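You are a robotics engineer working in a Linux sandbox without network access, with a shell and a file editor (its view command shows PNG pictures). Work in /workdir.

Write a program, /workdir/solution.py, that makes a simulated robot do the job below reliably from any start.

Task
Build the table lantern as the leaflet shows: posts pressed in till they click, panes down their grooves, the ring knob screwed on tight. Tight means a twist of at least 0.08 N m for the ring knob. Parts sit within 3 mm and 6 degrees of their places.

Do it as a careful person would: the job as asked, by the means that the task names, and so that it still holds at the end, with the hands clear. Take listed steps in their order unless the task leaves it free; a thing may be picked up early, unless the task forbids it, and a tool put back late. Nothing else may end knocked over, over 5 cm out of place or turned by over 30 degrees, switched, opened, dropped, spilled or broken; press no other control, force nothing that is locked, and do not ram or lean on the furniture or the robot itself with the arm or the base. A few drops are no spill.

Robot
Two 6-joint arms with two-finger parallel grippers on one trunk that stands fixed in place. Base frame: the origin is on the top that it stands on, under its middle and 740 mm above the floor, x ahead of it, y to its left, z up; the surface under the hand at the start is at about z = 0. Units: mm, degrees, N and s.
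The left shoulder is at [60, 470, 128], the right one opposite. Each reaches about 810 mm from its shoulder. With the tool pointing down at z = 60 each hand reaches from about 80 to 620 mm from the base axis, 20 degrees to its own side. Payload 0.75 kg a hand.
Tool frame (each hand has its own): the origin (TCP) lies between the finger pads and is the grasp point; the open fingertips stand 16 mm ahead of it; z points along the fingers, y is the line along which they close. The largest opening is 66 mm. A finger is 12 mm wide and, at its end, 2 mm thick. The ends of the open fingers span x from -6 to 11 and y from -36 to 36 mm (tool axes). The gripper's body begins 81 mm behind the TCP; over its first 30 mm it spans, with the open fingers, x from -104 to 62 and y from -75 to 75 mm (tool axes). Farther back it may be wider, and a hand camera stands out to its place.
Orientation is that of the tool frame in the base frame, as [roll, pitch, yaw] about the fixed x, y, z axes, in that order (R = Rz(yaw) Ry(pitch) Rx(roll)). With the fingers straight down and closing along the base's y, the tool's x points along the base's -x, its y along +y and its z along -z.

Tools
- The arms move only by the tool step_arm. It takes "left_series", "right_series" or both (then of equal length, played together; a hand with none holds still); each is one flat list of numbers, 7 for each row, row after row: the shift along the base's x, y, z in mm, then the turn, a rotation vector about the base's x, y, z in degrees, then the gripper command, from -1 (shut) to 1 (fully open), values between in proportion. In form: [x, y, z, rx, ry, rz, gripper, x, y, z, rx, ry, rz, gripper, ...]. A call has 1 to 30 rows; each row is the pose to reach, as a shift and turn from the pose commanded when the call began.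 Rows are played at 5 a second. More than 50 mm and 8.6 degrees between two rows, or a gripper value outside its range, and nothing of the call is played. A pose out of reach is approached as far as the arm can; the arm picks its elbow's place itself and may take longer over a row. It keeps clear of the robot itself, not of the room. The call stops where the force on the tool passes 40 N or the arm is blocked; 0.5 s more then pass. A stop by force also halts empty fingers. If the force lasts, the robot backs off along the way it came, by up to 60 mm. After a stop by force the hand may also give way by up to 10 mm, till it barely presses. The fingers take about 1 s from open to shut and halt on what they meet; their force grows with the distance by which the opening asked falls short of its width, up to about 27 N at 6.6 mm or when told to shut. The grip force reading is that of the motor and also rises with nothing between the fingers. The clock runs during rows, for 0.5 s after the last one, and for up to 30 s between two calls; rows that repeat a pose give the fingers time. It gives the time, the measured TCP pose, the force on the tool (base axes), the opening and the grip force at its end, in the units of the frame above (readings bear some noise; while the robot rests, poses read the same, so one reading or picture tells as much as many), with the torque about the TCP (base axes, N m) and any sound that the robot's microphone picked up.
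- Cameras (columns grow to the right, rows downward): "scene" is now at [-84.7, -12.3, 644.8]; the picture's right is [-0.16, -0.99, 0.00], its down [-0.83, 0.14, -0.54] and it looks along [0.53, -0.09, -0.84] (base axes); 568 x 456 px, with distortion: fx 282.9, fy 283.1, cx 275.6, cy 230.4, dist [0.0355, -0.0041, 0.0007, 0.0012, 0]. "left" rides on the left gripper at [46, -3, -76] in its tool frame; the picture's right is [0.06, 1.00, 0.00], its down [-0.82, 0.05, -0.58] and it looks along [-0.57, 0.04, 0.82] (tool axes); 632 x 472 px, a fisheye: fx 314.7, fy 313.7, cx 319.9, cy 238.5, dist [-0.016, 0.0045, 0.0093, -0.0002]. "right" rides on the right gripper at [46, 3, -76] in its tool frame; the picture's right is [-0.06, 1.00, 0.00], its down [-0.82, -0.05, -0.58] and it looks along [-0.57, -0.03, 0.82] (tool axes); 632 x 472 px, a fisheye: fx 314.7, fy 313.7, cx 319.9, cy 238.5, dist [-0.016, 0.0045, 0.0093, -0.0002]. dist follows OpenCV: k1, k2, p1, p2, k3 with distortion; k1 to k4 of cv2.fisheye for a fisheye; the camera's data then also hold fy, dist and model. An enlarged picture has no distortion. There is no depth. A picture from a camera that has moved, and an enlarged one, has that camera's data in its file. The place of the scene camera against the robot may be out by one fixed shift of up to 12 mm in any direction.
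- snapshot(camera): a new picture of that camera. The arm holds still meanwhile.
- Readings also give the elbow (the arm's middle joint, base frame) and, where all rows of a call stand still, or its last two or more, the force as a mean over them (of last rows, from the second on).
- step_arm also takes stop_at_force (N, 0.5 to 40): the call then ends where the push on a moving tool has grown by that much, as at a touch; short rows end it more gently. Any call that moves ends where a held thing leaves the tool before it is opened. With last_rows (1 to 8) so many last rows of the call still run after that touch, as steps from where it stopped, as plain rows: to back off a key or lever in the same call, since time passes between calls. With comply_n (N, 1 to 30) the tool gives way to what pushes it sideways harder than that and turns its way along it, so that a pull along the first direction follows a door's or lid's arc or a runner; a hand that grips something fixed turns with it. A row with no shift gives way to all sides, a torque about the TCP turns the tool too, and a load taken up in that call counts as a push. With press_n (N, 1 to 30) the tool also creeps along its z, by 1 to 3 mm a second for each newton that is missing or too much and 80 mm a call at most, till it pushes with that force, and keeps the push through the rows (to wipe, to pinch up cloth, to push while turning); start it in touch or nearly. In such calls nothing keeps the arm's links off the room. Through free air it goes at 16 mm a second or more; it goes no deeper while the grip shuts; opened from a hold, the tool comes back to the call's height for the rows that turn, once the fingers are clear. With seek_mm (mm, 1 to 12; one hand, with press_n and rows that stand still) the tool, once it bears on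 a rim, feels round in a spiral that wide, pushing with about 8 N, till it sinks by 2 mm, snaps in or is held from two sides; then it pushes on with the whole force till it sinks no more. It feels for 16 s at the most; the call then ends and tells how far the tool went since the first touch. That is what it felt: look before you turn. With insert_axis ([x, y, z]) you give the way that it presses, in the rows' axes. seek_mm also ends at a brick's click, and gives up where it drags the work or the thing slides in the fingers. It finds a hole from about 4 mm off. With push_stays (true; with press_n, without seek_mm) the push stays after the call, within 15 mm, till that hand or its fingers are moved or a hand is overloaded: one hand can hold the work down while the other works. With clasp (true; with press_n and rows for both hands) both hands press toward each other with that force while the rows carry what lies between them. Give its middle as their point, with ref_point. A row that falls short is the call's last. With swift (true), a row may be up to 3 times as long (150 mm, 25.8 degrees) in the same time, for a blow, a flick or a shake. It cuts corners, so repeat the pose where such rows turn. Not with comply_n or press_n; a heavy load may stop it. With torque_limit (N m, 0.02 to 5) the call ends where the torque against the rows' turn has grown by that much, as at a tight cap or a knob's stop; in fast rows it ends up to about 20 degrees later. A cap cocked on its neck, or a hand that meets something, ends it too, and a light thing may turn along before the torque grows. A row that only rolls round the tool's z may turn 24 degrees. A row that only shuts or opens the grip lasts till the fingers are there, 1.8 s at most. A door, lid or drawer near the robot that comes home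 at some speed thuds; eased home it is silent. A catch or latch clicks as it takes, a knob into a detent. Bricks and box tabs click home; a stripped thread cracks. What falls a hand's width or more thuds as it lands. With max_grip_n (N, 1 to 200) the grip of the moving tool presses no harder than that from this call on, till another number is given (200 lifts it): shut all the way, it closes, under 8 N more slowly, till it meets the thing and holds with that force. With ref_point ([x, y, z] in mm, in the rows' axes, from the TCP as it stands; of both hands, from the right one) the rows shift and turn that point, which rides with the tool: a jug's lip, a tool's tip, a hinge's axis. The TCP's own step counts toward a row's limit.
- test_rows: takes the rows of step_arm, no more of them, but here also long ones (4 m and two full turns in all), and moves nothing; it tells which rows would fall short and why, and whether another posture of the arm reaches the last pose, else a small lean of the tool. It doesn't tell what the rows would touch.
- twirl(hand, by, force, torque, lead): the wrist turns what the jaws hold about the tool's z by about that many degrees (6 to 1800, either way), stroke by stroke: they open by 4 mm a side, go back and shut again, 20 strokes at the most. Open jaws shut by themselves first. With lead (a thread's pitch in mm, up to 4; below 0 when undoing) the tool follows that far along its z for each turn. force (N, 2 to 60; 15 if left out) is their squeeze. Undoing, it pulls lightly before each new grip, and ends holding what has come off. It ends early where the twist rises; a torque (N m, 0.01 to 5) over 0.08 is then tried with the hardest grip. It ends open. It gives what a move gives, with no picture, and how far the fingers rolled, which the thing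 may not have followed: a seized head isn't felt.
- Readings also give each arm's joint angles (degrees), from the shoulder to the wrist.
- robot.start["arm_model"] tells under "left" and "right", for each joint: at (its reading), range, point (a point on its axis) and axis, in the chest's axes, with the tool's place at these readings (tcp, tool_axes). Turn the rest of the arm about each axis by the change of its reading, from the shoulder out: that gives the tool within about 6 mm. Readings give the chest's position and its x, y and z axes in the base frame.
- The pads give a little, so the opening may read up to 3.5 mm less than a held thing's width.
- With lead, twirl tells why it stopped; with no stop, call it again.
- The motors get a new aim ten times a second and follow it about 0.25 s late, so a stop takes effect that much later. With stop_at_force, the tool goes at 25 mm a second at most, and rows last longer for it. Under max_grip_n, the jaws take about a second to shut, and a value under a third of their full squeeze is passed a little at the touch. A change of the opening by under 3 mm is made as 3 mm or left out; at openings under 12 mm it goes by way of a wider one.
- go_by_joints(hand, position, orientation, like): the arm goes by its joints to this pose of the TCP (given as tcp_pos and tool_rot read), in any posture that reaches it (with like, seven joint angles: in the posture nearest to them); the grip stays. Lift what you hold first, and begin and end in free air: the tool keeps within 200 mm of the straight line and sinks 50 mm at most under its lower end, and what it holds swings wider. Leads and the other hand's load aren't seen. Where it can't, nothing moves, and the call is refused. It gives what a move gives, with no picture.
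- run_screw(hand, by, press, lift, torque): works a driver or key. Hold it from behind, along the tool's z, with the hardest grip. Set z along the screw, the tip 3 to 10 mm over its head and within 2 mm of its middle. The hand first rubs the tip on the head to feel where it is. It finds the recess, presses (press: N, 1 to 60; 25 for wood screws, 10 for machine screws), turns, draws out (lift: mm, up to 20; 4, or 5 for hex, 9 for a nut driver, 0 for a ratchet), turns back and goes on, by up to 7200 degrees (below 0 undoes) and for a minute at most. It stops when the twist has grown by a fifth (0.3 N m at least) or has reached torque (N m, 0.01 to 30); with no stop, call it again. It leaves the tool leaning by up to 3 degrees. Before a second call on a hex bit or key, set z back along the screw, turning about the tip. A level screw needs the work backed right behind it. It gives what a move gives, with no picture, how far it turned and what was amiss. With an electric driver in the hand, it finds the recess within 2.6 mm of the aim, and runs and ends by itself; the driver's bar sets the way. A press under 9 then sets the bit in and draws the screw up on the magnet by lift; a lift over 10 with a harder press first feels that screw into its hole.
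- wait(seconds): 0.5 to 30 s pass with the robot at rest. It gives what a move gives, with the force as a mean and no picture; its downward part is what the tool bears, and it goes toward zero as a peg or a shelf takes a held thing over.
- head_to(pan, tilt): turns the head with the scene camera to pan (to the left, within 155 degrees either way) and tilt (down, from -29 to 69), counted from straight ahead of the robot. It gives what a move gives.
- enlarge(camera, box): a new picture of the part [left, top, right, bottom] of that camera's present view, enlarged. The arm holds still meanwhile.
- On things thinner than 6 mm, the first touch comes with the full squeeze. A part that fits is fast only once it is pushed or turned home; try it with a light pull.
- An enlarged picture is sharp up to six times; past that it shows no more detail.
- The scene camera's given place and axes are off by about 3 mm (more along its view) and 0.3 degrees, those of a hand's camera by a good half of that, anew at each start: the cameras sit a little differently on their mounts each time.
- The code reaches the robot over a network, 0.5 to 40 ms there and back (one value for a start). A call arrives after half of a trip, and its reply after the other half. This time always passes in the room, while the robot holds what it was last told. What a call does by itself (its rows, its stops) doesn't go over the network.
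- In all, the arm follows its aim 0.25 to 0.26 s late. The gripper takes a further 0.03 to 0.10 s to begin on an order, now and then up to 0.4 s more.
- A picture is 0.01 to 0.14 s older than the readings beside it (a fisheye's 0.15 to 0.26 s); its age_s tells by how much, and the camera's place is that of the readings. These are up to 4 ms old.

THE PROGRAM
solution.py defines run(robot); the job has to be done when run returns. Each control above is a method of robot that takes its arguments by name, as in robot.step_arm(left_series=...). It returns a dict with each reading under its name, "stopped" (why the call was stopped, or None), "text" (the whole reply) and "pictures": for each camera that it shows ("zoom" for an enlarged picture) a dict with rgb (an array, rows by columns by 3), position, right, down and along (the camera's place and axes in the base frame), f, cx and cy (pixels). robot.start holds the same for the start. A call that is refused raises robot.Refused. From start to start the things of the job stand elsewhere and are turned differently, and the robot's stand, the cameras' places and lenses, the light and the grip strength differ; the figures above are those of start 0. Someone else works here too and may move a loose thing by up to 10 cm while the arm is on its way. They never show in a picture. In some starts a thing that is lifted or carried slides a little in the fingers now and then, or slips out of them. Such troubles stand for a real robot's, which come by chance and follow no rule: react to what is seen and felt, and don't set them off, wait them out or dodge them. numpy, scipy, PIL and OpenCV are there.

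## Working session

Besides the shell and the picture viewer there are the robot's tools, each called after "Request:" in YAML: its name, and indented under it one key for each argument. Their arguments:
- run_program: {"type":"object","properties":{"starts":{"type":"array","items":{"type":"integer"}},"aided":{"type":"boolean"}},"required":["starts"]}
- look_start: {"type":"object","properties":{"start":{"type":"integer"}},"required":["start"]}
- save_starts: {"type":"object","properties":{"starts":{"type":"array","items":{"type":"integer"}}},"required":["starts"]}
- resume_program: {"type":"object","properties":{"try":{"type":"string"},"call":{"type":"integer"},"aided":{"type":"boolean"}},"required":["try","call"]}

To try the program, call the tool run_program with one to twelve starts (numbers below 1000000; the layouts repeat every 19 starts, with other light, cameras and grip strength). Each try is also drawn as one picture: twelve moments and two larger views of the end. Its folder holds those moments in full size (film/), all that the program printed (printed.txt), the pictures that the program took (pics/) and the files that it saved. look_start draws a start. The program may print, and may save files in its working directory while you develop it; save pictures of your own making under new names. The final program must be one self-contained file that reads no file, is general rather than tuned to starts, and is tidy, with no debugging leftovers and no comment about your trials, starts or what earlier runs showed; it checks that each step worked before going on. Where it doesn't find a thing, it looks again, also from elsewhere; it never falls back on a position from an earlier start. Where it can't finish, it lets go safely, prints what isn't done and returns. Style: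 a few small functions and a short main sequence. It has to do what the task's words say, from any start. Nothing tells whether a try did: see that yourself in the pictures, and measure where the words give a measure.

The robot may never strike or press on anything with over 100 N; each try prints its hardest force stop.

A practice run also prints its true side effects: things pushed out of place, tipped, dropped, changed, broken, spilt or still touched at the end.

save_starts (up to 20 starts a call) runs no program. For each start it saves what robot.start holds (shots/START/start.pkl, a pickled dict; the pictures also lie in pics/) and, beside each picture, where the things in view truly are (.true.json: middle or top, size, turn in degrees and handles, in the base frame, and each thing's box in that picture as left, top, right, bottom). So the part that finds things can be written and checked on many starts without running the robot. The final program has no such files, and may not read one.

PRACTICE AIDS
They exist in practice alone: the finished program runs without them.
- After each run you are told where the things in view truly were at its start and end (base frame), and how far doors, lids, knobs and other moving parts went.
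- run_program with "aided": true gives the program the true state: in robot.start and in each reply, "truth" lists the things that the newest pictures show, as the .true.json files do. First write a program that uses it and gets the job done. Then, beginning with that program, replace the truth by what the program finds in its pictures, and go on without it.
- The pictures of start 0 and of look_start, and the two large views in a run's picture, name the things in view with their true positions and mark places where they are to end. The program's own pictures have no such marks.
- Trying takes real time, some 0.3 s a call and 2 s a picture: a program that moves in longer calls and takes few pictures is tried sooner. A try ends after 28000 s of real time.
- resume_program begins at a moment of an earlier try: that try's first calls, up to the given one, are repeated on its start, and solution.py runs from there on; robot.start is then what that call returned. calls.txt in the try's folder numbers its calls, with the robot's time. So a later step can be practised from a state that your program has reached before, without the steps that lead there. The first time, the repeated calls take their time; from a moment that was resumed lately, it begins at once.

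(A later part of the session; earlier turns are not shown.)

```bash
cd /workdir && cat src/h_parts.py src/g_plan.py
```

```text
# ---------------------------------------------------------------- how each part is taken and put in

PAD = 3.6, 0, 11    # the middle of the pads in the tool frame


def holds(point, yaws, tilts, pad=PAD):
    """Tool poses on a part that have the pads at this point of it."""
    return np.array([shift(*point) @ turn(z=yaw) @ turn(y=180 + tilt) @ shift(*np.negative(pad))
                     for yaw in yaws for tilt in tilts])


def edge_holds(swing=np.eye(4)):
    """Tool poses on a pane that have the pads just inside one of its edges, moved by a swing about that edge."""
    return np.vstack([shift(z=57) @ turn(y=edge) @ shift(z=out) @ swing @ holds((x, 0, -15), (0, 180), range(-40, 41, 20))
                      for edge, out, along in zip(QUARTERS, (57, 45.5) * 2, (33, 42) * 2) for x in (-along, 0, along)])


def either(first, last, step=5):
    return [side * angle for side in (1, -1) for angle in range(first, last + 1, step)]


def turns(yaws, T=np.eye(4)):
    return np.array([turn(z=yaw) @ T for yaw in yaws])


class Grip:
    """A way to hold a part: its width there, the fingers' opening and way before and after, and the tool's poses."""

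    def __init__(self, width, opening, depth, *poses):
        self.width, self.opening, self.depth, self.holds = width, opening, depth, np.vstack(poses)
        self.balls = np.vstack([hand_balls(opening), hand_balls(width)])


@dataclasses.dataclass(eq=False)
class Kind:
    name: str
    shape: Shape
    rests: list         # the poses in which it may rest on the table
    grips: tuple = ()   # it is put in with the last of them
    turns: tuple = (0,)  # the turns about its z that leave it the same
    clear: float = 0.0  # its height over its place when it first meets what takes it,
    entry: float = 0.0  # and when it has to be lined up best
    foot: float = 0.0   # the height of its leading end in its own frame
    likeness: float = 0.63  # the share of its edges that a search of the whole table must find


TILTS = range(-60, 61, 5)
SQUARELY = turns(range(0, 90, 6))
KNOB_LYING = shift(0, 5.8, 8) @ turn(x=105.5) @ shift(z=-23)    # with the middle of its ring over the origin
LEAFLET = Kind('leaflet', leaflet_shape(), turns(range(-112, -67, 2)))
POST_BOARD = Kind('post board', board_shape((100, 35), 21, 4.8), turns(range(-180, 0, 5)))
PANE_BOARD = Kind('pane board', board_shape((100, 60), 25, (2.25, 46.6)), turns(range(-180, 0, 5)))
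BASE = Kind('base', base_shape(), SQUARELY, [Grip(48, 66, 30, holds((0, 0, 31), range(0, 360, 15), range(-30, 31, 10)))])
CANDLE = Kind('candle', candle_shape(), [np.eye(4), *turns(range(0, 180, 10), shift(-35, 0, 20) @ turn(y=90))],
              [Grip(40, 60, 45, holds((0, 0, 20), range(0, 360, 30), either(70, 130, 15))),
               Grip(40, 56, 45, holds((0, 0, 52), range(0, 360, 30), range(-60, 61, 10)))], range(0, 360, 30), 10, 10)
POST = Kind('post', post_shape(), turns(range(0, 360, 6), shift(-55, 0, 8) @ turn(y=90)),
            [Grip(16, 32, 45, holds((0, 0, 45), QUARTERS, either(30, 130, 10)),
                  *(holds((0, 0, z), QUARTERS, either(50, 130, 20)) for z in (15, 100))),
             Grip(16, 36, 65, holds((0, 0, 80), QUARTERS, TILTS))], QUARTERS, 13.5, 13.5, -14)
PANE = Kind('pane', pane_shape(), turns(range(0, 180, 4), shift(0, 57, 1.5) @ turn(x=90)),
            [Grip(3, 24, 50, *(turn(z=yaw) @ holds((32, 0, 80), (0,), range(0, 70, 5)) @ turn(z=roll)
                               for yaw in (0, 180) for roll in (0, 180)),
                  edge_holds()),
             Grip(3, 24, 50, holds((0, 0, 84), (0, 180), range(-25, 26, 5)), holds((0, 0, 101), (0, 180), either(30, 40)),
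                  *(turn(z=yaw) @ holds((15, 0, 101), (0,), range(20, 50, 5)) @ turn(z=roll)
                    for yaw in (0, 180) for roll in (0, 180)))], (0, 180), 125, 114)
FRAME = Kind('top frame', frame_shape(), SQUARELY,
             [Grip(21, 42, 30, *(turn(z=a) @ holds((0, 50.5, 7.5), (0, 180), TILTS) for a in QUARTERS))], QUARTERS, 9, 9)
ROOF = Kind('roof', roof_shape(), SQUARELY,
            [Grip(2.5, 22, 30, *(turn(z=a) @ holds((0, 37.7, 2), (0, 180), range(135, 226, 15)) for a in QUARTERS)),
             Grip(34, 56, 40, holds((0, 0, 55), QUARTERS, TILTS))], QUARTERS, 8, 8)
KNOB = Kind('ring knob', knob_shape(), [*turns(range(0, 360, 15), KNOB_LYING), *turns(range(0, 180, 15))],
            [Grip(32, 48, 40, *(inv(KNOB_LYING) @ holds((0, 0, 6.4), np.arange(-36, 37, 12) + yaw, range(-56, 57, 8), (3.6, 0, 12.7))
                                for yaw in (90, 270))),
             Grip(24, 42, 40, holds((0, 0, 5), 180 + np.array(either(66, 114, 8)), either(100, 150, 10), (3.6, 0, 9))),
             Grip(6, 30, 15, holds((0, 0, 27.8), (0, 180), (0,), (0, 0, 4.5)))], QUARTERS, 9, 9, likeness=0.5)


NOWHERE = shift(z=5000)


class Part(Thing):
    """A thing of the job. Till it is found it counts as being far above the table."""

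    def __init__(self, belief, kind, parent=None, local=NOWHERE, cov=spread(1, 1)):
        super().__init__(belief, kind.name, kind.shape, parent, local, cov)
        self.kind, self.hold = kind, None
        self.haunts = []    # the slots and seats, as pairs of a thing and a pose on it, into which it may have dropped
        self.fell = None    # where it was last before it fell, if it has
        self.started = False    # whether it is on its thread
        self.missed = []    # the holds by which it could not be taken from where it is

    @property
    def lost(self):
        return self.pose[2, 3] > 1000

    @property
    def squarely(self):
        """Whether it stands or lies on the table as it would if somebody had put it there."""
        return self.parent is None and self.fell is None

    def leave(self, parent, local, cov):
        """Notes that it is out of the fingers, and where."""
        self.hold = None
        self.put(parent, local, cov)

    def lose(self):
        self.fell = self.fell if self.lost else apply(self.pose, self.shape.middle)
        self.leave(None, NOWHERE, spread(1, 1))

    def rests(self):
        """The poses in which it may rest on the table; with things on it, it has turned by little."""
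        if len(self.family()) > 1 and not self.lost:
            return turns(yaw_of(self.pose) + np.arange(-44, 45, 4))
        return self.kind.rests

    def misses(self, hand, poses):
        """How often the hand has failed to take it from about the direction of each of these holds."""
        return sum(poses[:, :3, 2] @ hold.pose[:3, 2] > 0.93 for hold in self.missed if hold.hand is hand)

    def in_fingers(self, mm, degrees):
        """The covariance of the held part's twist for these errors in the tool frame, at the pads."""
        A = carry(inv(self.local) @ shift(*PAD))
        return A @ spread(mm, degrees) @ A.T

    def slack(self):
        if isinstance(self.parent, Hand):
            return self.in_fingers([5, 0.1, 5], [0.1, 6, 0.1])
        if self.squarely:
            return turned(self.pose, spread([12, 12, 0.1], [0.1, 0.1, 8]))
        return turned(self.pose, spread(2.5, 2.5) if self.parent else spread(6, 6), self.shape.middle)


# ---------------------------------------------------------------- choosing hands and holds

Hold = collections.namedtuple('Hold', 'hand grip pose')
Way = collections.namedtuple('Way', 'cost part holds')


def effort(hand, poses, wary=0.0):
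    """How awkward these tool poses are, summed over the first axis; infinite where one is out of reach.
    Being wary counts against coming near the joints' limits."""
    q = hand.angles(poses)
    spare = hand.spare(q)
    cost = 4 / (spare.clip(0) + 2) + 3 * (1 + poses[..., 2, 2]) + ((60 - q[..., 2]).clip(0) / 40) ** 2
    cost += (q[..., 3] / 100) ** 2 + (q[..., 5] / 300) ** 2 + wary * (6 - spare).clip(0)
    return np.where(spare > 1 + wary, cost, np.inf).sum(0)


def crowding(room, least):
    return np.where(room > least, 8 / (np.maximum(room, least) - least + 3), np.inf)


def strain(hand, grip, poses, ignore, extra=0.0):
    """The effort of these tool poses, and more where the hand comes near other things."""
    cost = effort(hand, poses) + extra
    best = np.argsort(cost)[:min(250, np.isfinite(cost).sum())]
    room = np.zeros(len(cost))
    room[best] = clearance(hand, hand.angles(poses[:, best]), grip.balls, ignore).min(0)
    return cost + crowding(room, 0.5)


def easiest(hands, costs, task):
    """The hand and the number of the option with the least cost, given each hand's cost for each option."""
    if np.min(costs) == np.inf:
        raise Trouble(f'no hand can {task}')
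    h, i = np.unravel_index(np.argmin(costs), np.shape(costs))
    return hands[h], i


def taking(grip, at):
    """The tool's poses before, at and after the grip."""
    return np.array([at @ shift(z=-grip.depth - 15), at, shift(z=40) @ at])


def leaving(kind, at):
    """The tool's poses before, at and after a part is put in."""
    return np.array([shift(z=kind.clear + 5) @ at, at, at @ shift(z=-kind.grips[-1].depth)])


@functools.cache
def passing(kind):
    """The cost of passing a part from each of its holds to each other one."""
    fingers = np.vstack([apply(grip.holds, grip.balls[:, :3]) for grip in kind.grips]).astype(np.float32)
    radii, room = kind.grips[0].balls[:, 3], []
    for grip in kind.grips:
        shape = hand_shape(grip.width, grip.opening - grip.width)
        for T in inv(grip.holds).astype(np.float32):
            room.append((shape.gaps(fingers.reshape(-1, 3) @ T[:3, :3].T + T[:3, 3]).reshape(-1, len(radii)) - radii).min(1))
    return 6 + 2 * crowding(np.minimum(room, np.transpose(room)), 2)


def ways_to_hold(hands, part, gone=()):
    """For each hand and each hold with which the part can be put in, the easiest way to get it so."""
    options = [(grip, pose) for grip in part.kind.grips for pose in grip.holds]
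    count, found = len(part.kind.grips[-1].holds), {hand: [] for hand in hands}
    for hand in hands:
        if part.hold:
            costs = np.where([hand is part.hold.hand and (pose == part.hold.pose).all() for _, pose in options], 0, np.inf)
        else:
            costs = np.concatenate([strain(hand, grip, taking(grip, part.pose @ grip.holds), [part, *gone],
                                           3 * part.misses(hand, grip.holds)) for grip in part.kind.grips])
        chains = [[Hold(hand, *option)] for option in options]
        for _ in range(3):
            found[hand].append([Way(cost, part, chain) for cost, chain in zip(costs, chains)][-count:])
            hand, costs = hand.other, costs[:, None] + passing(part.kind)
            chains = [chains[i] + [Hold(hand, *option)] for i, option in zip(costs.argmin(0), options)]
            costs = costs.min(0)
    return [min(ways, key=lambda way: way.cost) for hand in hands for ways in zip(*found[hand])]


def choose(hands, parts, place):
    """The easiest way to bring one of these like parts to a place, and the place, turned as suits that way."""
    kind, best = parts[0].kind, (np.inf, None, None)
    ways = [min(ways, key=lambda way: way.cost) for ways in zip(*(ways_to_hold(hands, part) for part in parts))]
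    for hand in hands:
        options = [(w, place @ T) for w in ways if w.holds[-1].hand is hand and w.cost < np.inf for T in turns(kind.turns)]
        if options:
            poses = leaving(kind, np.array([T @ w.holds[-1].pose for w, T in options]))
            costs = strain(hand, kind.grips[-1], poses, parts, [w.cost for w, _ in options])
            if costs.min() < best[0]:
                best = costs.min(), *options[costs.argmin()]
    if best[0] == np.inf:
        raise Trouble(f'no hand can bring the {kind.name} to its place')
    return best[1:]


def way_room(part, goals):
    """For a part that slides on the table to each of these poses: the room round it there, and whether the way is clear."""
    boxes = boxes_of((t.shape, t.pose) for t in part.belief.things() if t not in part.family())[1:]
    rim = apply(part.pose, box_points(part.shape))
    rim = rim[np.argsort(rim[:, 2])]
    rim = rim[np.unique(rim[:, :2].round(), axis=0, return_index=True)[1]].clip([-np.inf, -np.inf, 10]) - part.pose[:3, 3]
    yaws = Rotation.from_matrix(goals[:, :3, :3] @ part.pose[:3, :3].T).as_rotvec(degrees=True)[:, 2]
    rooms = [box_gaps(apply(spins(2, share * yaws), rim) + (part.pose + share * (goals - part.pose))[:, None, :3, 3], boxes).min(1)
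             for share in np.linspace(0, 1, 13)]
    return rooms[-1], np.min(rooms, 0) > np.minimum(6, rooms[0] - 1)


def choose_site(hands, base, steps):
    """The pose on the table, with a clear way to it, at which the lantern is easiest to build."""
    here = shift(*base.pose[:2, 3]) @ turn(z=yaw_of(base.pose))
    sites = np.array([here] + [shift(x, y) @ turn(z=yaw_of(here) + a) for x in range(140, 400, 10)
                               for y in range(-120, 150, 10) for a in range(-45, 45, 10)])
    room, passable = way_room(base, sites)
    room[0], passable[0] = max(room[0], 11), True
    fine = passable & (room > 10)
    sites, cost = sites[fine], 40 / room[fine] + 4 * np.flatnonzero(fine).astype(bool)
    all_parts = list(dict.fromkeys(part for parts, _ in steps for part in parts))
    cost += (160 - norm(sites[:, :3, 3] - apply(all_parts[-1].pose, KNOB.shape.middle), axis=1)).clip(0) / 8     # room to take the knob
    ways = {part: ways_to_hold(hands, part, [base, *(p for p in all_parts[:i] if p.kind is not part.kind)])
            for i, part in enumerate(all_parts)}
    for part in all_parts:
        if min(way.cost for way in ways[part]) == np.inf:   # it will be shoved into reach
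            ways[part] = [way._replace(cost=0.0) for way in ways[part]]
    for (parts, place), kept in zip(reversed(steps), np.geomspace(1500, 60, len(steps)).astype(int)):
        kind, least = parts[0].kind, np.full((len(parts), len(sites)), np.inf)
        for alike in zip(*(ways[part] for part in parts)):
            getting, (hand, _, hold) = np.array([[way.cost] for way in alike]), alike[0].holds[-1]
            if (getting < np.minimum(least, 40)).any():
                at = sites[:, None] @ place @ turns(kind.turns[:4]) @ hold
                least = np.minimum(least, getting + effort(hand, leaving(kind, at), 1.5).min(1))
        cost = cost + np.where(least.min(0) < np.inf, least.clip(max=40).mean(0), np.inf)
        order = np.argsort(cost)[:kept]
        sites, cost = sites[order], cost[order]
        DBG.append((kind.name, least[:, order[0]], np.isfinite(cost).sum(), sites[0, :2, 3]))
    if not np.isfinite(cost).any():
        raise Trouble('there is no place for the lantern that the hands reach')
    return sites[0]


# ---------------------------------------------------------------- keeping clear

def robot_shape():
    """The table top, the camera mast and the feet of the arms."""
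    S = Shape().box(2000, -500, 0).box(45, 0, 40).box((80, 30), 0, 750, -55)
    for y in (470, -470):
        S.box(95, 0, 25, 60, y).box(60, 0, 165, 60, y)
    return S


def box_points(shape):
    """Points along the edges of a shape's boxes."""
    points = []
    for middle, half in shape.boxes:
        grid = np.array(list(itertools.product(*(np.linspace(-1, 1, int(h / 12) + 2) for h in half))))
        points.append(apply(middle, grid[(np.abs(grid) == 1).sum(1) > 1] * half))
    return np.vstack(points)


def boxes_of(placed):
    """The boxes of these pairs of a shape and its pose."""
    return [(T @ middle, half) for shape, T in placed for middle, half in shape.boxes]


def box_gaps(points, boxes):
    """Each point's distance to the nearest box."""
    least = np.full(points.shape[:-1], 1e3, np.float32)
    for middle, half in boxes:
        beyond = np.abs(apply(inv(middle).astype(np.float32), points.astype(np.float32))) - half.astype(np.float32)
        outside = np.maximum(beyond, 0)
        deepest = np.maximum(np.maximum(beyond[..., 0], beyond[..., 1]), beyond[..., 2])
        least = np.minimum(least, np.where(deepest > 0, np.sqrt(np.einsum('...i,...i', outside, outside)), deepest))
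    return least


def arm_balls(hand, q, balls):
    """Centres and radii of these balls of the tool frame, followed by seven along the arm's links."""
    frames = hand.linkage.frames(q)
    shoulder, elbow, wrist = (frames[i][..., None, :3, 3] for i in (1, 2, 4))
    links = [a + np.array(shares)[:, None] * (b - a) for a, b, shares in
             ((shoulder, elbow, [0.5, 0.75, 1]), (elbow, wrist, [0.2, 0.4, 0.6, 0.8]))]
    centres = np.concatenate([apply(frames[-1] @ hand.local, balls[:, :3]), *links], -2)
    return centres, np.r_[balls[:, 3], 35, 35, 45, 30, 30, 32, 32]


def clearance(hand, q, balls=None, ignore=()):
    """For each posture, the least distance (mm) from the arm to everything else. Without balls that stand
    for the gripper, it counts as it is now, with its load."""
    if balls is None:
        carried = [apply(t.local, box_points(t.shape)) for t in hand.family()[1:]]
        balls = np.vstack([hand_balls(hand.gap), *(np.c_[points, 0 * points[:, 0]] for points in carried)])
    centres, radii = arm_balls(hand, q, balls)
    boxes = boxes_of((t.shape, t.pose) for t in hand.belief.things() if t.parent is not hand and t not in ignore)
    gaps = [box_gaps(centres, boxes) - radii]
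    far = np.r_[np.abs(balls[:, 2] + 175) > 40, [False] * 7]
    for mine, theirs, their_radii in ((far, centres[..., -7:, :], radii[-7:] - 25),
                                      (slice(None), *arm_balls(hand.other, hand.other.q, hand_balls(hand.other.gap)[::2]))):
        apart = norm(centres[..., mine, None, :] - theirs[..., None, :, :], axis=-1)
        gaps.append((apart - their_radii).min(-1) - radii[mine])
    return np.concatenate(gaps, -1).min(-1)


def route(hand, goal, squeeze):
    """The postures by way of which the arm gets to the goal, if any. It keeps well clear of everything,
    except that within squeeze mm of either end it may be as near to things as it is there."""
    ends = np.array([hand.q, goal])
    room = clearance(hand, ends) - 1
    random = np.random.default_rng(squeeze)
    stops = hand.q + random.random((200, 1)) * (goal - hand.q)
    stops += random.normal([0, -15, -10, 0, 0, 0], [15, 15, 20, 15, 20, 15], stops.shape) * random.random((200, 1)) * 1.5
    stops = np.vstack([ends - 8 * SHOULDER, ends - 16 * SHOULDER, stops])
    stops = np.vstack([ends, stops[(hand.spare(stops) > 0.5) & (clearance(hand, stops) > 25)]])
    length = cdist(stops * PER_DEGREE, stops * PER_DEGREE)
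    cost = length + 60

    @functools.cache
    def clear(i, j):
        q = np.linspace(stops[i], stops[j], int(length[i, j] / 12) + 2)
        needed = (room + 0.15 * (cdist(q * PER_DEGREE, ends * PER_DEGREE) - squeeze).clip(0)).min(1).clip(max=25)
        return (clearance(hand, q) >= needed).all()

    while clear.cache_info().currsize < 1000:
        before, way = dijkstra(cost, indices=1, return_predecessors=True)[1], [0]
        if before[0] < 0:
            break
        while way[-1] != 1:
            way.append(before[way[-1]])
        blocked = [(i, j) for i, j in zip(way, way[1:]) if not clear(i, j)]
        if not blocked:
            return stops[way[1:]]
        for i, j in blocked:
            cost[i, j] = cost[j, i] = np.inf


def travel(hand, goal):
    """Takes the arm to a posture by a way that keeps clear of everything."""
    hand.find_aim()
    for squeeze in (0, 40, 100):
        way = route(hand, goal, squeeze)
        if way is not None:
            return hand.swing(way)
    raise Trouble(f'no clear way for the {hand.name} arm')
```

Request:
run_program:
  starts: [0,2,4,5,7,8,9,10]
  aided: true

```text
start 0: the program ran to its end; ended at 1294 s after 605 calls; force stops 0; side effects: none; picture: runs/052_start0/film.png
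truly, at the start (base frame, mm): cast lantern base middle [307.0, -36.0, 17.0], turned -45.0 degrees; snowflake pane middle [424.0, 299.0, 64.0], turned -2.0 degrees; snowflake pane middle [423.0, 249.0, 64.0], turned -2.0 degrees; snowflake pane middle [422.0, 199.0, 64.0], turned -2.0 degrees; snowflake pane middle [420.0, 149.0, 64.0], turned -2.0 degrees; beeswax candle middle [157.0, -289.0, 35.0], turned -110.0 degrees; top frame middle [317.0, -221.0, 6.0], turned -82.0 degrees; lantern roof middle [259.0, -427.0, 38.0], turned 37.0 degrees; corner post middle [261.0, 308.0, 76.0], turned -111.0 degrees; corner post middle [243.0, 261.0, 76.0], turned -111.0 degrees; corner post middle [225.0, 214.0, 76.0], turned -111.0 degrees; corner post middle [207.0, 168.0, 76.0], turned -111.0 degrees; ring knob middle [462.0, -111.0, 8.0], turned 93.0 degrees; post board middle [234.0, 238.0, 11.0], turned -111.0 degrees; pane board middle [422.0, 222.0, 13.0], turned -92.0 degrees; lantern leaflet middle [617.0, 22.0, 133.0], turned -92.0 degrees
truly, at the end (base frame, mm): cast lantern base middle [310.0, 31.0, 17.0], turned -27.0 degrees; snowflake pane middle [430.0, 307.0, 27.0], turned -2.0 degrees; snowflake pane middle [320.0, 412.0, 2.0], turned 48.0 degrees; snowflake pane middle [422.0, 195.0, 72.0], turned -2.0 degrees; snowflake pane middle [459.0, 87.0, 18.0], turned -123.0 degrees; beeswax candle middle [311.0, 31.0, 59.0], turned 101.0 degrees; top frame middle [317.0, -221.0, 6.0], turned -82.0 degrees; lantern roof middle [259.0, -427.0, 38.0], turned 37.0 degrees; corner post middle [289.0, 99.0, 79.0], turned -118.0 degrees; corner post middle [243.0, 10.0, 79.0], turned -28.0 degrees; corner post middle [331.0, -36.0, 79.0], turned -28.0 degrees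; corner post middle [378.0, 52.0, 79.0], turned -27.0 degrees; ring knob middle [462.0, -111.0, 8.0], turned 93.0 degrees
END c605 t1294 r2623 step 6

start 2: the program ran to its end; ended at 1330 s after 718 calls; force stops 0; side effects: none; picture: runs/052_start2/film.png
truly, at the start (base frame, mm): cast lantern base middle [285.0, 95.0, 17.0], turned -136.0 degrees; snowflake pane middle [322.0, 419.0, 64.0], turned -4.0 degrees; snowflake pane middle [318.0, 369.0, 64.0], turned -4.0 degrees; snowflake pane middle [315.0, 319.0, 64.0], turned -4.0 degrees; snowflake pane middle [311.0, 269.0, 64.0], turned -4.0 degrees; beeswax candle middle [78.0, -316.0, 35.0], turned -105.0 degrees; top frame middle [156.0, -90.0, 6.0], turned 102.0 degrees; lantern roof middle [324.0, -94.0, 38.0], turned 125.0 degrees; corner post middle [60.0, 256.0, 76.0], turned -111.0 degrees; corner post middle [42.0, 209.0, 76.0], turned -111.0 degrees; corner post middle [24.0, 163.0, 76.0], turned -111.0 degrees; corner post middle [6.0, 116.0, 76.0], turned -111.0 degrees; ring knob middle [290.0, -221.0, 8.0], turned -143.0 degrees; lantern leaflet middle [525.0, 41.0, 133.0], turned -89.0 degrees; pane board middle [316.0, 342.0, 13.0], turned -94.0 degrees; post board middle [33.0, 186.0, 11.0], turned -111.0 degrees
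truly, at the end (base frame, mm): cast lantern base middle [285.0, 101.0, 17.0], turned -132.0 degrees; snowflake pane middle [248.0, 135.0, 81.0], turned -132.0 degrees; snowflake pane middle [252.0, 64.0, 81.0], turned -42.0 degrees; snowflake pane middle [322.0, 68.0, 81.0], turned -132.0 degrees; snowflake pane middle [318.0, 138.0, 81.0], turned 138.0 degrees; beeswax candle middle [285.0, 101.0, 59.0], turned 151.0 degrees; top frame middle [156.0, -90.0, 6.0], turned 102.0 degrees; lantern roof middle [324.0, -94.0, 38.0], turned 125.0 degrees; corner post middle [288.0, 30.0, 79.0], turned -42.0 degrees; corner post middle [356.0, 104.0, 79.0], turned -42.0 degrees; corner post middle [215.0, 97.0, 79.0], turned -42.0 degrees; corner post middle [282.0, 171.0, 79.0], turned -42.0 degrees; ring knob middle [290.0, -221.0, 8.0], turned -143.0 degrees
END c718 t1330 r2635 step 9

start 4: the program ran to its end; ended at 1378 s after 655 calls; force stops 0; side effects: none; picture: runs/052_start4/film.png
truly, at the start (base frame, mm): cast lantern base middle [157.0, 11.0, 17.0], turned -2.0 degrees; snowflake pane middle [257.0, 394.0, 64.0], turned -3.0 degrees; snowflake pane middle [255.0, 344.0, 64.0], turned -3.0 degrees; snowflake pane middle [253.0, 294.0, 64.0], turned -3.0 degrees; snowflake pane middle [251.0, 244.0, 64.0], turned -3.0 degrees; beeswax candle middle [98.0, -161.0, 35.0], turned -22.0 degrees; top frame middle [253.0, -344.0, 6.0], turned 158.0 degrees; lantern roof middle [228.0, -175.0, 38.0], turned -99.0 degrees; corner post middle [70.0, 316.0, 76.0], turned -100.0 degrees; corner post middle [62.0, 266.0, 76.0], turned -100.0 degrees; corner post middle [53.0, 217.0, 76.0], turned -100.0 degrees; corner post middle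 [45.0, 168.0, 76.0], turned -100.0 degrees; ring knob middle [291.0, 91.0, 8.0], turned -7.0 degrees; lantern leaflet middle [450.0, -57.0, 133.0], turned -91.0 degrees; pane board middle [254.0, 317.0, 13.0], turned -93.0 degrees; post board middle [58.0, 242.0, 11.0], turned -100.0 degrees
truly, at the end (base frame, mm): cast lantern base middle [217.0, -25.0, 17.0], turned -13.0 degrees; snowflake pane middle [420.0, 464.0, 2.0], turned -70.0 degrees; snowflake pane middle [385.0, -20.0, 62.0], turned 64.0 degrees; snowflake pane middle [266.0, -37.0, 81.0], turned 77.0 degrees; snowflake pane middle [228.0, 23.0, 81.0], turned -13.0 degrees; beeswax candle middle [217.0, -25.0, 59.0], turned -35.0 degrees; top frame middle [253.0, -344.0, 6.0], turned 158.0 degrees; lantern roof middle [228.0, -175.0, 38.0], turned -99.0 degrees; corner post middle [157.0, -63.0, 79.0], turned -13.0 degrees; corner post middle [255.0, -85.0, 79.0], turned -13.0 degrees; corner post middle [277.0, 13.0, 79.0], turned -13.0 degrees; corner post middle [179.0, 35.0, 79.0], turned -13.0 degrees; ring knob middle [330.0, 121.0, 8.0], turned -140.0 degrees
END c655 t1378 r2678 step 7

start 5: the program ran to its end; ended at 1030 s after 557 calls; force stops 0; side effects: none; picture: runs/052_start5/film.png
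truly, at the start (base frame, mm): cast lantern base middle [305.0, 98.0, 17.0], turned 95.0 degrees; snowflake pane middle [429.0, 368.0, 64.0], turned -6.0 degrees; snowflake pane middle [423.0, 318.0, 64.0], turned -6.0 degrees; snowflake pane middle [418.0, 268.0, 64.0], turned -6.0 degrees; snowflake pane middle [413.0, 219.0, 64.0], turned -6.0 degrees; beeswax candle middle [180.0, -242.0, 35.0], turned -21.0 degrees; top frame middle [356.0, -97.0, 6.0], turned -144.0 degrees; lantern roof middle [473.0, -305.0, 38.0], turned -178.0 degrees; corner post middle [260.0, 374.0, 76.0], turned -108.0 degrees; corner post middle [244.0, 327.0, 76.0], turned -108.0 degrees; corner post middle [229.0, 279.0, 76.0], turned -108.0 degrees; corner post middle [213.0, 232.0, 76.0], turned -108.0 degrees; ring knob middle [231.0, -374.0, 8.0], turned -116.0 degrees; post board middle [237.0, 303.0, 11.0], turned -108.0 degrees; pane board middle [421.0, 291.0, 13.0], turned -96.0 degrees; lantern leaflet middle [617.0, 126.0, 133.0], turned -93.0 degrees
truly, at the end (base frame, mm): cast lantern base middle [270.0, 68.0, 17.0], turned 77.0 degrees; snowflake pane middle [222.0, 79.0, 81.0], turned 78.0 degrees; snowflake pane middle [260.0, 19.0, 81.0], turned -12.0 degrees; snowflake pane middle [451.0, -1.0, 2.0], turned 170.0 degrees; snowflake pane middle [439.0, 127.0, 2.0], turned -100.0 degrees; beeswax candle middle [270.0, 68.0, 59.0], turned -94.0 degrees; top frame middle [355.0, -97.0, 6.0], turned -144.0 degrees; lantern roof middle [473.0, -305.0, 38.0], turned -178.0 degrees; corner post middle [232.0, 128.0, 79.0], turned -102.0 degrees; corner post middle [330.0, 106.0, 79.0], turned -13.0 degrees; corner post middle [211.0, 30.0, 79.0], turned -13.0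 degrees; corner post middle [308.0, 9.0, 79.0], turned -102.0 degrees; ring knob middle [231.0, -374.0, 8.0], turned -116.0 degrees
Trouble: the base is not where it was expected
END c557 t1030 r2065 step 8

start 7: the program ran to its end; ended at 971 s after 496 calls; force stops 0; side effects: none; picture: runs/052_start7/film.png
truly, at the start (base frame, mm): cast lantern base middle [291.0, 15.0, 17.0], turned -20.0 degrees; snowflake pane middle [394.0, 297.0, 64.0], turned 1.0 degrees; snowflake pane middle [394.0, 247.0, 64.0], turned 1.0 degrees; snowflake pane middle [395.0, 197.0, 64.0], turned 1.0 degrees; snowflake pane middle [395.0, 147.0, 64.0], turned 1.0 degrees; beeswax candle middle [194.0, -277.0, 35.0], turned 60.0 degrees; top frame middle [238.0, -168.0, 6.0], turned -93.0 degrees; lantern roof middle [451.0, -326.0, 38.0], turned -107.0 degrees; corner post middle [138.0, 249.0, 76.0], turned -100.0 degrees; corner post middle [129.0, 200.0, 76.0], turned -100.0 degrees; corner post middle [121.0, 150.0, 76.0], turned -100.0 degrees; corner post middle [112.0, 101.0, 76.0], turned -100.0 degrees; ring knob middle [8.0, -264.0, 8.0], turned -42.0 degrees; pane board middle [395.0, 220.0, 13.0], turned -89.0 degrees; lantern leaflet middle [572.0, 24.0, 133.0], turned -91.0 degrees; post board middle [125.0, 175.0, 11.0], turned -100.0 degrees
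truly, at the end (base frame, mm): cast lantern base middle [276.0, 49.0, 17.0], turned -33.0 degrees; snowflake pane middle [376.0, 454.0, 2.0], turned 66.0 degrees; snowflake pane middle [425.0, 26.0, 1.0], turned -179.0 degrees; snowflake pane middle [318.0, 22.0, 81.0], turned -123.0 degrees; snowflake pane middle [419.0, 24.0, 8.0], turned -160.0 degrees; beeswax candle middle [277.0, 49.0, 59.0], turned -56.0 degrees; top frame middle [238.0, -168.0, 6.0], turned -93.0 degrees; lantern roof middle [451.0, -326.0, 38.0], turned -107.0 degrees; corner post middle [291.0, -20.0, 79.0], turned -33.0 degrees; corner post middle [345.0, 64.0, 79.0], turned -33.0 degrees; corner post middle [207.0, 35.0, 79.0], turned 56.0 degrees; corner post middle [262.0, 119.0, 79.0], turned -33.0 degrees; ring knob middle [8.0, -264.0, 8.0], turned -42.0 degrees
END c496 t971 r2072 step 7

start 8: the program ran to its end; ended at 1301 s after 582 calls; force stops 0; side effects: none; picture: runs/052_start8/film.png
truly, at the start (base frame, mm): cast lantern base middle [210.0, -43.0, 17.0], turned -71.0 degrees; snowflake pane middle [356.0, 329.0, 64.0], turned 7.0 degrees; snowflake pane middle [362.0, 279.0, 64.0], turned 7.0 degrees; snowflake pane middle [368.0, 229.0, 64.0], turned 7.0 degrees; snowflake pane middle [374.0, 180.0, 64.0], turned 7.0 degrees; beeswax candle middle [319.0, -227.0, 35.0], turned -103.0 degrees; top frame middle [122.0, -264.0, 6.0], turned 151.0 degrees; lantern roof middle [397.0, -88.0, 38.0], turned 93.0 degrees; corner post middle [149.0, 230.0, 76.0], turned -125.0 degrees; corner post middle [120.0, 190.0, 76.0], turned -125.0 degrees; corner post middle [91.0, 149.0, 76.0], turned -125.0 degrees; corner post middle [63.0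, 108.0, 76.0], turned -125.0 degrees; ring knob middle [251.0, -175.0, 8.0], turned -28.0 degrees; pane board middle [365.0, 252.0, 13.0], turned -83.0 degrees; lantern leaflet middle [576.0, 9.0, 133.0], turned -90.0 degrees; post board middle [106.0, 169.0, 11.0], turned -125.0 degrees
truly, at the end (base frame, mm): cast lantern base middle [256.0, 59.0, 17.0], turned -105.0 degrees; snowflake pane middle [493.0, 569.0, 2.0], turned 170.0 degrees; snowflake pane middle [207.0, 71.0, 81.0], turned 75.0 degrees; snowflake pane middle [493.0, 280.0, 2.0], turned 116.0 degrees; snowflake pane middle [480.0, 9.0, 33.0], turned -180.0 degrees; beeswax candle middle [256.0, 58.0, 59.0], turned -29.0 degrees; top frame middle [122.0, -264.0, 6.0], turned 151.0 degrees; lantern roof middle [397.0, -88.0, 38.0], turned 93.0 degrees; corner post middle [291.0, -3.0, 79.0], turned -105.0 degrees; corner post middle [194.0, 23.0, 79.0], turned -105.0 degrees; corner post middle [317.0, 94.0, 79.0], turned -104.0 degrees; corner post middle [220.0, 120.0, 79.0], turned -105.0 degrees; ring knob middle [251.0, -175.0, 8.0], turned -28.0 degrees
END c582 t1301 r2723 step 7

start 9: the program crashed; ended at 355 s after 193 calls; force stops 0; side effects: ln post1 is still touched; picture: runs/052_start9/film.png
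truly, at the start (base frame, mm): cast lantern base middle [357.0, -45.0, 17.0], turned 167.0 degrees; snowflake pane middle [414.0, 229.0, 64.0], turned 1.0 degrees; snowflake pane middle [415.0, 179.0, 64.0], turned 1.0 degrees; snowflake pane middle [416.0, 129.0, 64.0], turned 1.0 degrees; snowflake pane middle [417.0, 79.0, 64.0], turned 1.0 degrees; beeswax candle middle [207.0, -402.0, 35.0], turned 114.0 degrees; top frame middle [293.0, -206.0, 6.0], turned -95.0 degrees; lantern roof middle [446.0, -255.0, 38.0], turned -94.0 degrees; corner post middle [157.0, 243.0, 76.0], turned -71.0 degrees; corner post middle [173.0, 196.0, 76.0], turned -71.0 degrees; corner post middle [189.0, 149.0, 76.0], turned -71.0 degrees; corner post middle [205.0, 101.0, 76.0], turned -71.0 degrees; ring knob middle [139.0, -209.0, 8.0], turned -95.0 degrees; pane board middle [415.0, 152.0, 13.0], turned -89.0 degrees; post board middle [181.0, 172.0, 11.0], turned -71.0 degrees; lantern leaflet middle [629.0, -113.0, 133.0], turned -90.0 degrees
truly, at the end (base frame, mm): cast lantern base middle [257.0, -45.0, 17.0], turned 169.0 degrees; snowflake pane middle [414.0, 229.0, 64.0], turned 1.0 degrees; snowflake pane middle [415.0, 179.0, 64.0], turned 1.0 degrees; snowflake pane middle [416.0, 129.0, 64.0], turned 1.0 degrees; snowflake pane middle [417.0, 79.0, 64.0], turned 1.0 degrees; beeswax candle middle [257.0, -45.0, 59.0], turned 76.0 degrees; top frame middle [293.0, -206.0, 6.0], turned -95.0 degrees; lantern roof middle [446.0, -255.0, 38.0], turned -94.0 degrees; corner post middle [199.0, -85.0, 79.0], turned -101.0 degrees; corner post middle [316.0, 4.0, 91.0], turned -101.0 degrees; corner post middle [189.0, 149.0, 76.0], turned -72.0 degrees; corner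 post middle [297.0, -103.0, 79.0], turned -101.0 degrees; ring knob middle [139.0, -209.0, 8.0], turned -95.0 degrees; pane board middle [415.0, 152.0, 13.0], turned -89.0 degrees; post board middle [181.0, 173.0, 11.0], turned -72.0 degrees; lantern leaflet middle [629.0, -113.0, 133.0], turned -90.0 degrees
Trouble: the base is not where it was expected
END c193 t355 r897 step 4
Traceback (most recent call last):
  File "solution.py", line 2027, in run
    try: go_on(Counted(robot),STATE) if STATE else _run(Counted(robot))
                                                   ~~~~^^^^^^^^^^^^^^^^
  File "solution.py", line 1888, in run
    build(bench, steps)
    ~~~~~^^^^^^^^^^^^^^
  File "solution.py", line 2065, in build
    install(bench,parts,bench.base,place)
    ~~~~~~~^^^^^^^^^^^^^^^^^^^^^^^^^^^^^^
  File "solution.py", line 1952, in g
    r=f(*a,**k)
  File "solution.py", line 1801, in install
    put_in(bench, hand, part, seat, place)
    ~~~~~~^^^^^^^^^^^^^^^^^^^^^^^^^^^^^^^^
  File "solution.py", line 1952, in g
    r=f(*a,**k)
  File "solution.py", line 1712, in put_in
    if enter(hand, part, seat, aim):
       ~~~~~^^^^^^^^^^^^^^^^^^^^^^^
  File "solution.py", line 1952, in g
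    r=f(*a,**k)
  File "solution.py", line 1692, in enter
    onward = [] if part.kind is KNOB else hand.straight(hand.pose_at(arc[-1]), end, 3)
                                                                     ~~~^^^^
IndexError: index -1 is out of bounds for axis 0 with size 0

start 10: the program ran to its end; ended at 1544 s after 672 calls; force stops 0; side effects: none; picture: runs/052_start10/film.png
truly, at the start (base frame, mm): cast lantern base middle [215.0, -37.0, 17.0], turned 12.0 degrees; snowflake pane middle [308.0, 251.0, 64.0], turned -9.0 degrees; snowflake pane middle [299.0, 201.0, 64.0], turned -9.0 degrees; snowflake pane middle [291.0, 152.0, 64.0], turned -9.0 degrees; snowflake pane middle [283.0, 103.0, 64.0], turned -9.0 degrees; beeswax candle middle [222.0, -386.0, 35.0], turned -31.0 degrees; top frame middle [155.0, -259.0, 6.0], turned 15.0 degrees; lantern roof middle [338.0, -228.0, 38.0], turned -96.0 degrees; corner post middle [109.0, 236.0, 76.0], turned -77.0 degrees; corner post middle [120.0, 187.0, 76.0], turned -77.0 degrees; corner post middle [132.0, 138.0, 76.0], turned -77.0 degrees; corner post middle [144.0, 90.0, 76.0], turned -77.0 degrees; ring knob middle [348.0, -470.0, 8.0], turned -30.0 degrees; lantern leaflet middle [521.0, -30.0, 133.0], turned -90.0 degrees; pane board middle [295.0, 175.0, 13.0], turned -99.0 degrees; post board middle [126.0, 163.0, 11.0], turned -77.0 degrees
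truly, at the end (base frame, mm): cast lantern base middle [241.0, -23.0, 17.0], turned -11.0 degrees; snowflake pane middle [310.0, 259.0, 27.0], turned -8.0 degrees; snowflake pane middle [192.0, -14.0, 81.0], turned 79.0 degrees; snowflake pane middle [272.0, -18.0, 75.0], turned 113.0 degrees; snowflake pane middle [374.0, -30.0, 2.0], turned 180.0 degrees; beeswax candle middle [240.0, -23.0, 59.0], turned -40.0 degrees; top frame middle [155.0, -259.0, 6.0], turned 15.0 degrees; lantern roof middle [338.0, -228.0, 38.0], turned -96.0 degrees; corner post middle [281.0, -81.0, 79.0], turned -11.0 degrees; corner post middle [182.0, -63.0, 79.0], turned -10.0 degrees; corner post middle [299.0, 17.0, 79.0], turned -10.0 degrees; corner post middle [201.0, 36.0, 79.0], turned -101.0 degrees; ring knob middle [348.0, -470.0, 8.0], turned -30.0 degrees
END c672 t1544 r3025 step 7
```

```bash
cd /workdir; tail -40 runs/052_start9/log.txt | cut -c1-260; cat src/f_arm.py
```

```text
 put_in c177 t327 r840
 peer right [ 32.3   8.  106.   32.6  61.1 -88. ]
  [106 c180] left>base 0.81 n587 d[-0.4  0.   0.7 -0.3 -0.1  0. ] chi1 sd[0.4 0.3 0.8 0.3 0.2 0.2]
  [107 c180] left>post 0.23/0.27 n292 d[ 3.8 -1.   0.2 -0.4 -0.2 -0. ] chi7 sd[2.7 0.7 1.6 0.4 1.5 0.5] NO
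  [108 c181] right>base 0.73/0.73 n829 d[ 0.  -1.  -0.3  0.   0.1 -0. ] chi1 sd[0.7 0.7 0.7 0.3 0.2 0.3]
  [109 c181] right>post 0.67/0.68 n202 d[ 8.  -4.3 -1.6 -2.  -8.5  0.6] chi54 sd[2.1 0.8 1.9 0.4 1.2 0.6]
 hover [ 13.8 -18.1  22.3  -0.4  -1.   -2. ] q [-62.9  36.1  53.5  -2.8  86.3  39.5]
  [110 c187] left>base 0.80 n568 d[ 0.2  0.3  0.6 -0.2 -0.1 -0.1] chi1 sd[0.3 0.2 0.7 0.3 0.2 0.2]
  [111 c187] left>post 0.38/0.88 n327 d[-25.2   1.9  -7.5   1.   15.2   0.1] chi18 sd[0.7 0.2 0.6 0.2 0.5 0.5]
  [112 c188] right>base 0.76 n1051 d[ 1.  -0.3  0.4  0.2 -0.  -0.2] chi3 sd[0.4 0.5 0.5 0.2 0.2 0.2]
  [113 c188] right>post 0.95 n323 d[-0.6  0.5  0.4  0.3  0.2  0.1] chi2 sd[0.7 0.5 0.8 0.3 0.5 0.5]
 hover [-4.4  1.6 10.6  0.   0.7  0.4] q [-56.6  27.7  69.8 -13.3  69.3  46.6]
Traceback (most recent call last):
  File "solution.py", line 2027, in run
    try: go_on(Counted(robot),STATE) if STATE else _run(Counted(robot))
                                                   ~~~~^^^^^^^^^^^^^^^^
  File "solution.py", line 1888, in run
    build(bench, steps)
    ~~~~~^^^^^^^^^^^^^^
  File "solution.py", line 2065, in build
    install(bench,parts,bench.base,place)
    ~~~~~~~^^^^^^^^^^^^^^^^^^^^^^^^^^^^^^
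  File "solution.py", line 1952, in g
    r=f(*a,**k)
  File "solution.py", line 1801, in install
    put_in(bench, hand, part, seat, place)
    ~~~~~~^^^^^^^^^^^^^^^^^^^^^^^^^^^^^^^^
  File "solution.py", line 1952, in g
    r=f(*a,**k)
  File "solution.py", line 1712, in put_in
    if enter(hand, part, seat, aim):
       ~~~~~^^^^^^^^^^^^^^^^^^^^^^^
  File "solution.py", line 1952, in g
    r=f(*a,**k)
  File "solution.py", line 1692, in enter
    onward = [] if part.kind is KNOB else hand.straight(hand.pose_at(arc[-1]), end, 3)
                                                                     ~~~^^^^
IndexError: index -1 is out of bounds for axis 0 with size 0

END c193 t355 r897


# ---------------------------------------------------------------- moving an arm

PLAY = np.array([0.35, 0.17, 0.43, 0.08, 0.08, 0.26])   # degrees by which each moving joint trails its aim,
DRAG = np.array([0, 0.38, 0, 0, 0, 0])                  # more of that for each unit of load,
SAG = np.array([0, 0.82, 0.53, 0.5, 0.5, 0])            # and degrees by which it gives way to that load
SWAY = spread(1.2, 0.3)                                 # the tool's error beyond the joints' errors
PER_DEGREE = np.array([8, 9, 6, 3, 3.5, 1.5])           # mm that the hand travels for a degree of each joint
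STIFFNESS = np.array([3.8, 3.8, 3.2, 1.7, 1.7, 1.7])    # N m for each degree that a joint is short of its aim
SHOULDER, ROLL = np.eye(6)[[1, 5]]


class Hand(Thing):
    """One arm's tool frame, with its camera, and the moves that make up for the joints' friction."""

    def __init__(self, belief, robot, side):
        self.robot, self.linkage = robot, Linkage(robot.start['arm_model'][side], np.array([0, 0, 128.0]))
        self.joints = Joints(belief, self.linkage)
        super().__init__(belief, side, None, self.joints, np.eye(4), SWAY)
        self.heard = ''
        self.note(robot.start)
        self.mount = inv(self.read) @ camera_pose(robot.start['pictures'][side])
        self.camera = Camera(belief, robot, side, self, self.mount, spread(1.7, 0.2))
        self.opening, self.other = 66.0, None
        self.lose_aim()

    @property
    def q(self):
        return self.joints.q

    @property
    def load(self):
        return next((thing for thing in self.belief.things() if thing.parent is self), None)

    def lose_aim(self):
        """For when the robot has changed the commanded pose by itself."""
        self.bias = np.zeros(6)
        self.aim, self.aim_known = self.aim_for(self.joints.reading, 0), False

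    def aim_for(self, reading, way):
        """What to command so that joints that move this way (1 or -1) come to rest at these readings."""
        load = self.linkage.loads(reading)
        return reading + self.bias - SAG * load + way * (PLAY + DRAG * np.abs(load))

    def find_aim(self):
        """In free air: commands the present pose outright, so that later rows start from a known pose."""
        if not self.aim_known:
            self.lose_aim()
            T = self.linkage.tool(self.aim)
            turned = Rotation.from_matrix(T[:3, :3]).as_euler('xyz', degrees=True)
            with contextlib.suppress(self.robot.Refused):
                self.note(self.robot.go_by_joints(hand=self.name, position=T[:3, 3].tolist(), orientation=turned.tolist(),
                                                  like=self.reply[self.name + '_joint angles']))
                self.aim_known = True

    def note(self, reply):
        """Takes in the readings of a reply."""
        self.reply = reply
        self.gap, self.force, self.torque = (reply[f'{self.name}_{what}'] for what in ('finger_gap', 'force', 'ft_torque'))
        self.shape = hand_shape(round(self.gap, 1))
        self.heard += reply.get('text', '').partition('heard:')[2].partition('\n')[0]
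        read = shift(*reply[self.name + '_tcp_pos'])
        read[:3, :3] = Rotation.from_euler('xyz', reply[self.name + '_tool_rot'], degrees=True).as_matrix()
        self.track(read, np.array(reply[self.name + '_joint angles'])[Linkage.USED] * self.linkage.signs)

    def track(self, read, reading):
        """Takes in the tool's pose as the motors read it, given joint readings near it."""
        self.read = read
        J, miss = self.linkage.slopes(reading), twist_of(inv(self.linkage.tool(reading)) @ self.read)
        reading = reading + J.T @ np.linalg.solve(J @ J.T + spread(1.5, 1), miss)
        if self.joints.reading is not None:
            kept = np.exp(-norm((reading - self.joints.reading) * PER_DEGREE) / 400)
            self.local = pose_of(kept * twist_of(self.local))
            self.belief.cov[self.at] *= kept
            self.belief.cov[:, self.at] *= kept
            self.doubt((1 - kept ** 2) * SWAY)
        self.joints.reading = reading
        self.joints.correct()

    def angles(self, T):
        return self.linkage.angles(T @ inv(self.local))

    def pose_at(self, q):
        return self.linkage.tool(q) @ self.local

    def spare(self, q):
        """Degrees left to the nearest joint limit, those of a nearly straight elbow counting less."""
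        inward = self.linkage.signs[0]
        low = np.array([min(76.5 * inward, -62 * inward), -100, 20, -170, 10, -172])
        high = np.array([max(76.5 * inward, -62 * inward), 68, 145, 170, 124, 172])
        reading = q - self.q + self.joints.reading
        return np.nan_to_num(np.minimum((reading - low) * [1, 1, 0.25, 1, 1, 1], high - reading).min(-1), nan=-99)

    def reach(self, T):
        """The joint angles for tool poses that have to be reached."""
        q = self.angles(T)
        if self.spare(q).min() < -2:
            raise Trouble(f'the {self.name} arm cannot reach')
        return q

    def follow(self, path, hold=1, free=True):
        """Plays true joint angles row by row. In free air it learns how far the arm sags from its aim."""
        at, aim, aims, used = self.joints.reading, self.aim, [], False
        for q in path:
            reading = self.joints.reading_at(q)
            moves = np.abs(reading - at) * PER_DEGREE > 0.25
            aim = np.where(moves, self.aim_for(reading, np.sign(reading - at)), aim)
            at, used = np.where(moves, reading, at), used | moves
            aims.append(aim)
        self.play(aims + aims[-1:] * hold)
        if free and self.aim_known:
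            self.bias = np.clip(self.bias + 0.4 * used * (at - self.joints.reading).clip(-1, 1), -2, 2)

    def play(self, aims):
        """Commands these joint angles, with rows in between where the steps are long."""
        steps, aims = itertools.pairwise([self.aim, *aims]), []
        for a, b in steps:
            way = twist_of(inv(self.linkage.tool(a)) @ self.linkage.tool(b))
            turning = norm(way[3:]) / (8 if (a != b)[:5].any() else 23)
            aims += list(np.linspace(a, b, int(max(norm(way[:3]) / 46, turning)) + 2)[1:])
        for first in range(0, len(aims), 30):
            start, rows = self.linkage.tool(self.aim), []
            for self.aim in aims[first:first + 30]:
                T = self.linkage.tool(self.aim)
                rows += [*(T - start)[:3, 3], *twist_of(T @ inv(start))[3:], self.opening / 33 - 1]
            try:
                self.note(self.robot.step_arm(**{self.name + '_series': [float(x) for x in rows]}))
            except self.robot.Refused as refusal:
                self.lose_aim()
                raise Trouble(f'a move of the {self.name} arm was refused: {refusal}')
            if self.reply['stopped'] or 'out of reach' in self.reply['text']:
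                self.lose_aim()
            if self.reply['stopped']:
                raise Trouble(f'the {self.name} arm was {self.reply["stopped"]}')

    def swing(self, postures):
        """Goes through the postures by the joints."""
        path = []
        for a, b in itertools.pairwise([self.q, *postures]):
            ways = np.array([self.linkage.slopes(q) @ (b - a) for q in np.linspace(a, b, 5)])
            rows = int(max(norm(ways[:, :3], axis=1).max() / 36, norm(ways[:, 3:], axis=1).max() / 6.5)) + 1
            path += [*np.linspace(a, b, rows + 1)[1:], b]
        self.follow(path, 2)

    def straight(self, start, end, pace):
        """The postures along the straight way between two tool poses, pace mm apart."""
        way = twist_of(inv(start) @ end)
        rows = int(max(norm(way[:3]), 3 * norm(way[3:])) / pace) + 1
        return self.reach(np.array([between(start, end, (i + 1) / rows) for i in range(rows)]))

    def line(self, T, pace=10.0, **how):
        self.follow(self.straight(self.pose, T, pace), **how)

    def settle(self, T, point, within=0.8, tries=5):
        """In free air, takes this point of the tool frame to where it is at the pose T. The big joints
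        stick and slip by millimetres, so the wrist takes out what is left sideways."""
        for _ in range(tries):
            miss, twist = apply(T, point) - apply(self.pose, point), twist_of(T @ inv(self.pose))[3:]
            if norm(miss[:2]) > 4 or abs(miss[2]) > 2 or norm(twist[:2]) > 0.9:
                self.line(T)
            elif norm(miss[:2]) > within or abs(twist[2]) > 0.5:
                J = carry(shift(*-apply(self.pose, point)) @ self.pose) @ self.linkage.slopes(self.q)
                weight = np.array([1, 1, 0.2, 0.5, 0.5, 1.2])
                step = np.linalg.lstsq(weight[:, None] * J[:, 3:], weight * np.r_[miss, twist], rcond=None)[0]
                self.follow([self.q + np.r_[0, 0, 0, step]])
            else:
                break

    def lean(self, newtons, point):
        """The change of aim with which this point of the tool frame bears down that much harder."""
        J = carry(shift(*-apply(self.pose, point)) @ self.pose) @ self.linkage.slopes(self.q)
        return -np.degrees(J[2] * newtons / 1000) / STIFFNESS

    def grip(self, opening):
        self.opening = opening
        self.play([self.aim] * 3)

    def relax(self, extra=0.0):
        """Centres each joint's aim in its friction, so that the arm has no urge to creep."""
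        self.play([self.aim_for(self.joints.reading, 0) + extra])

    def spin(self, degrees):
        """Rolls the tool about its own axis."""
        self.play([self.aim + ROLL * degrees])
```

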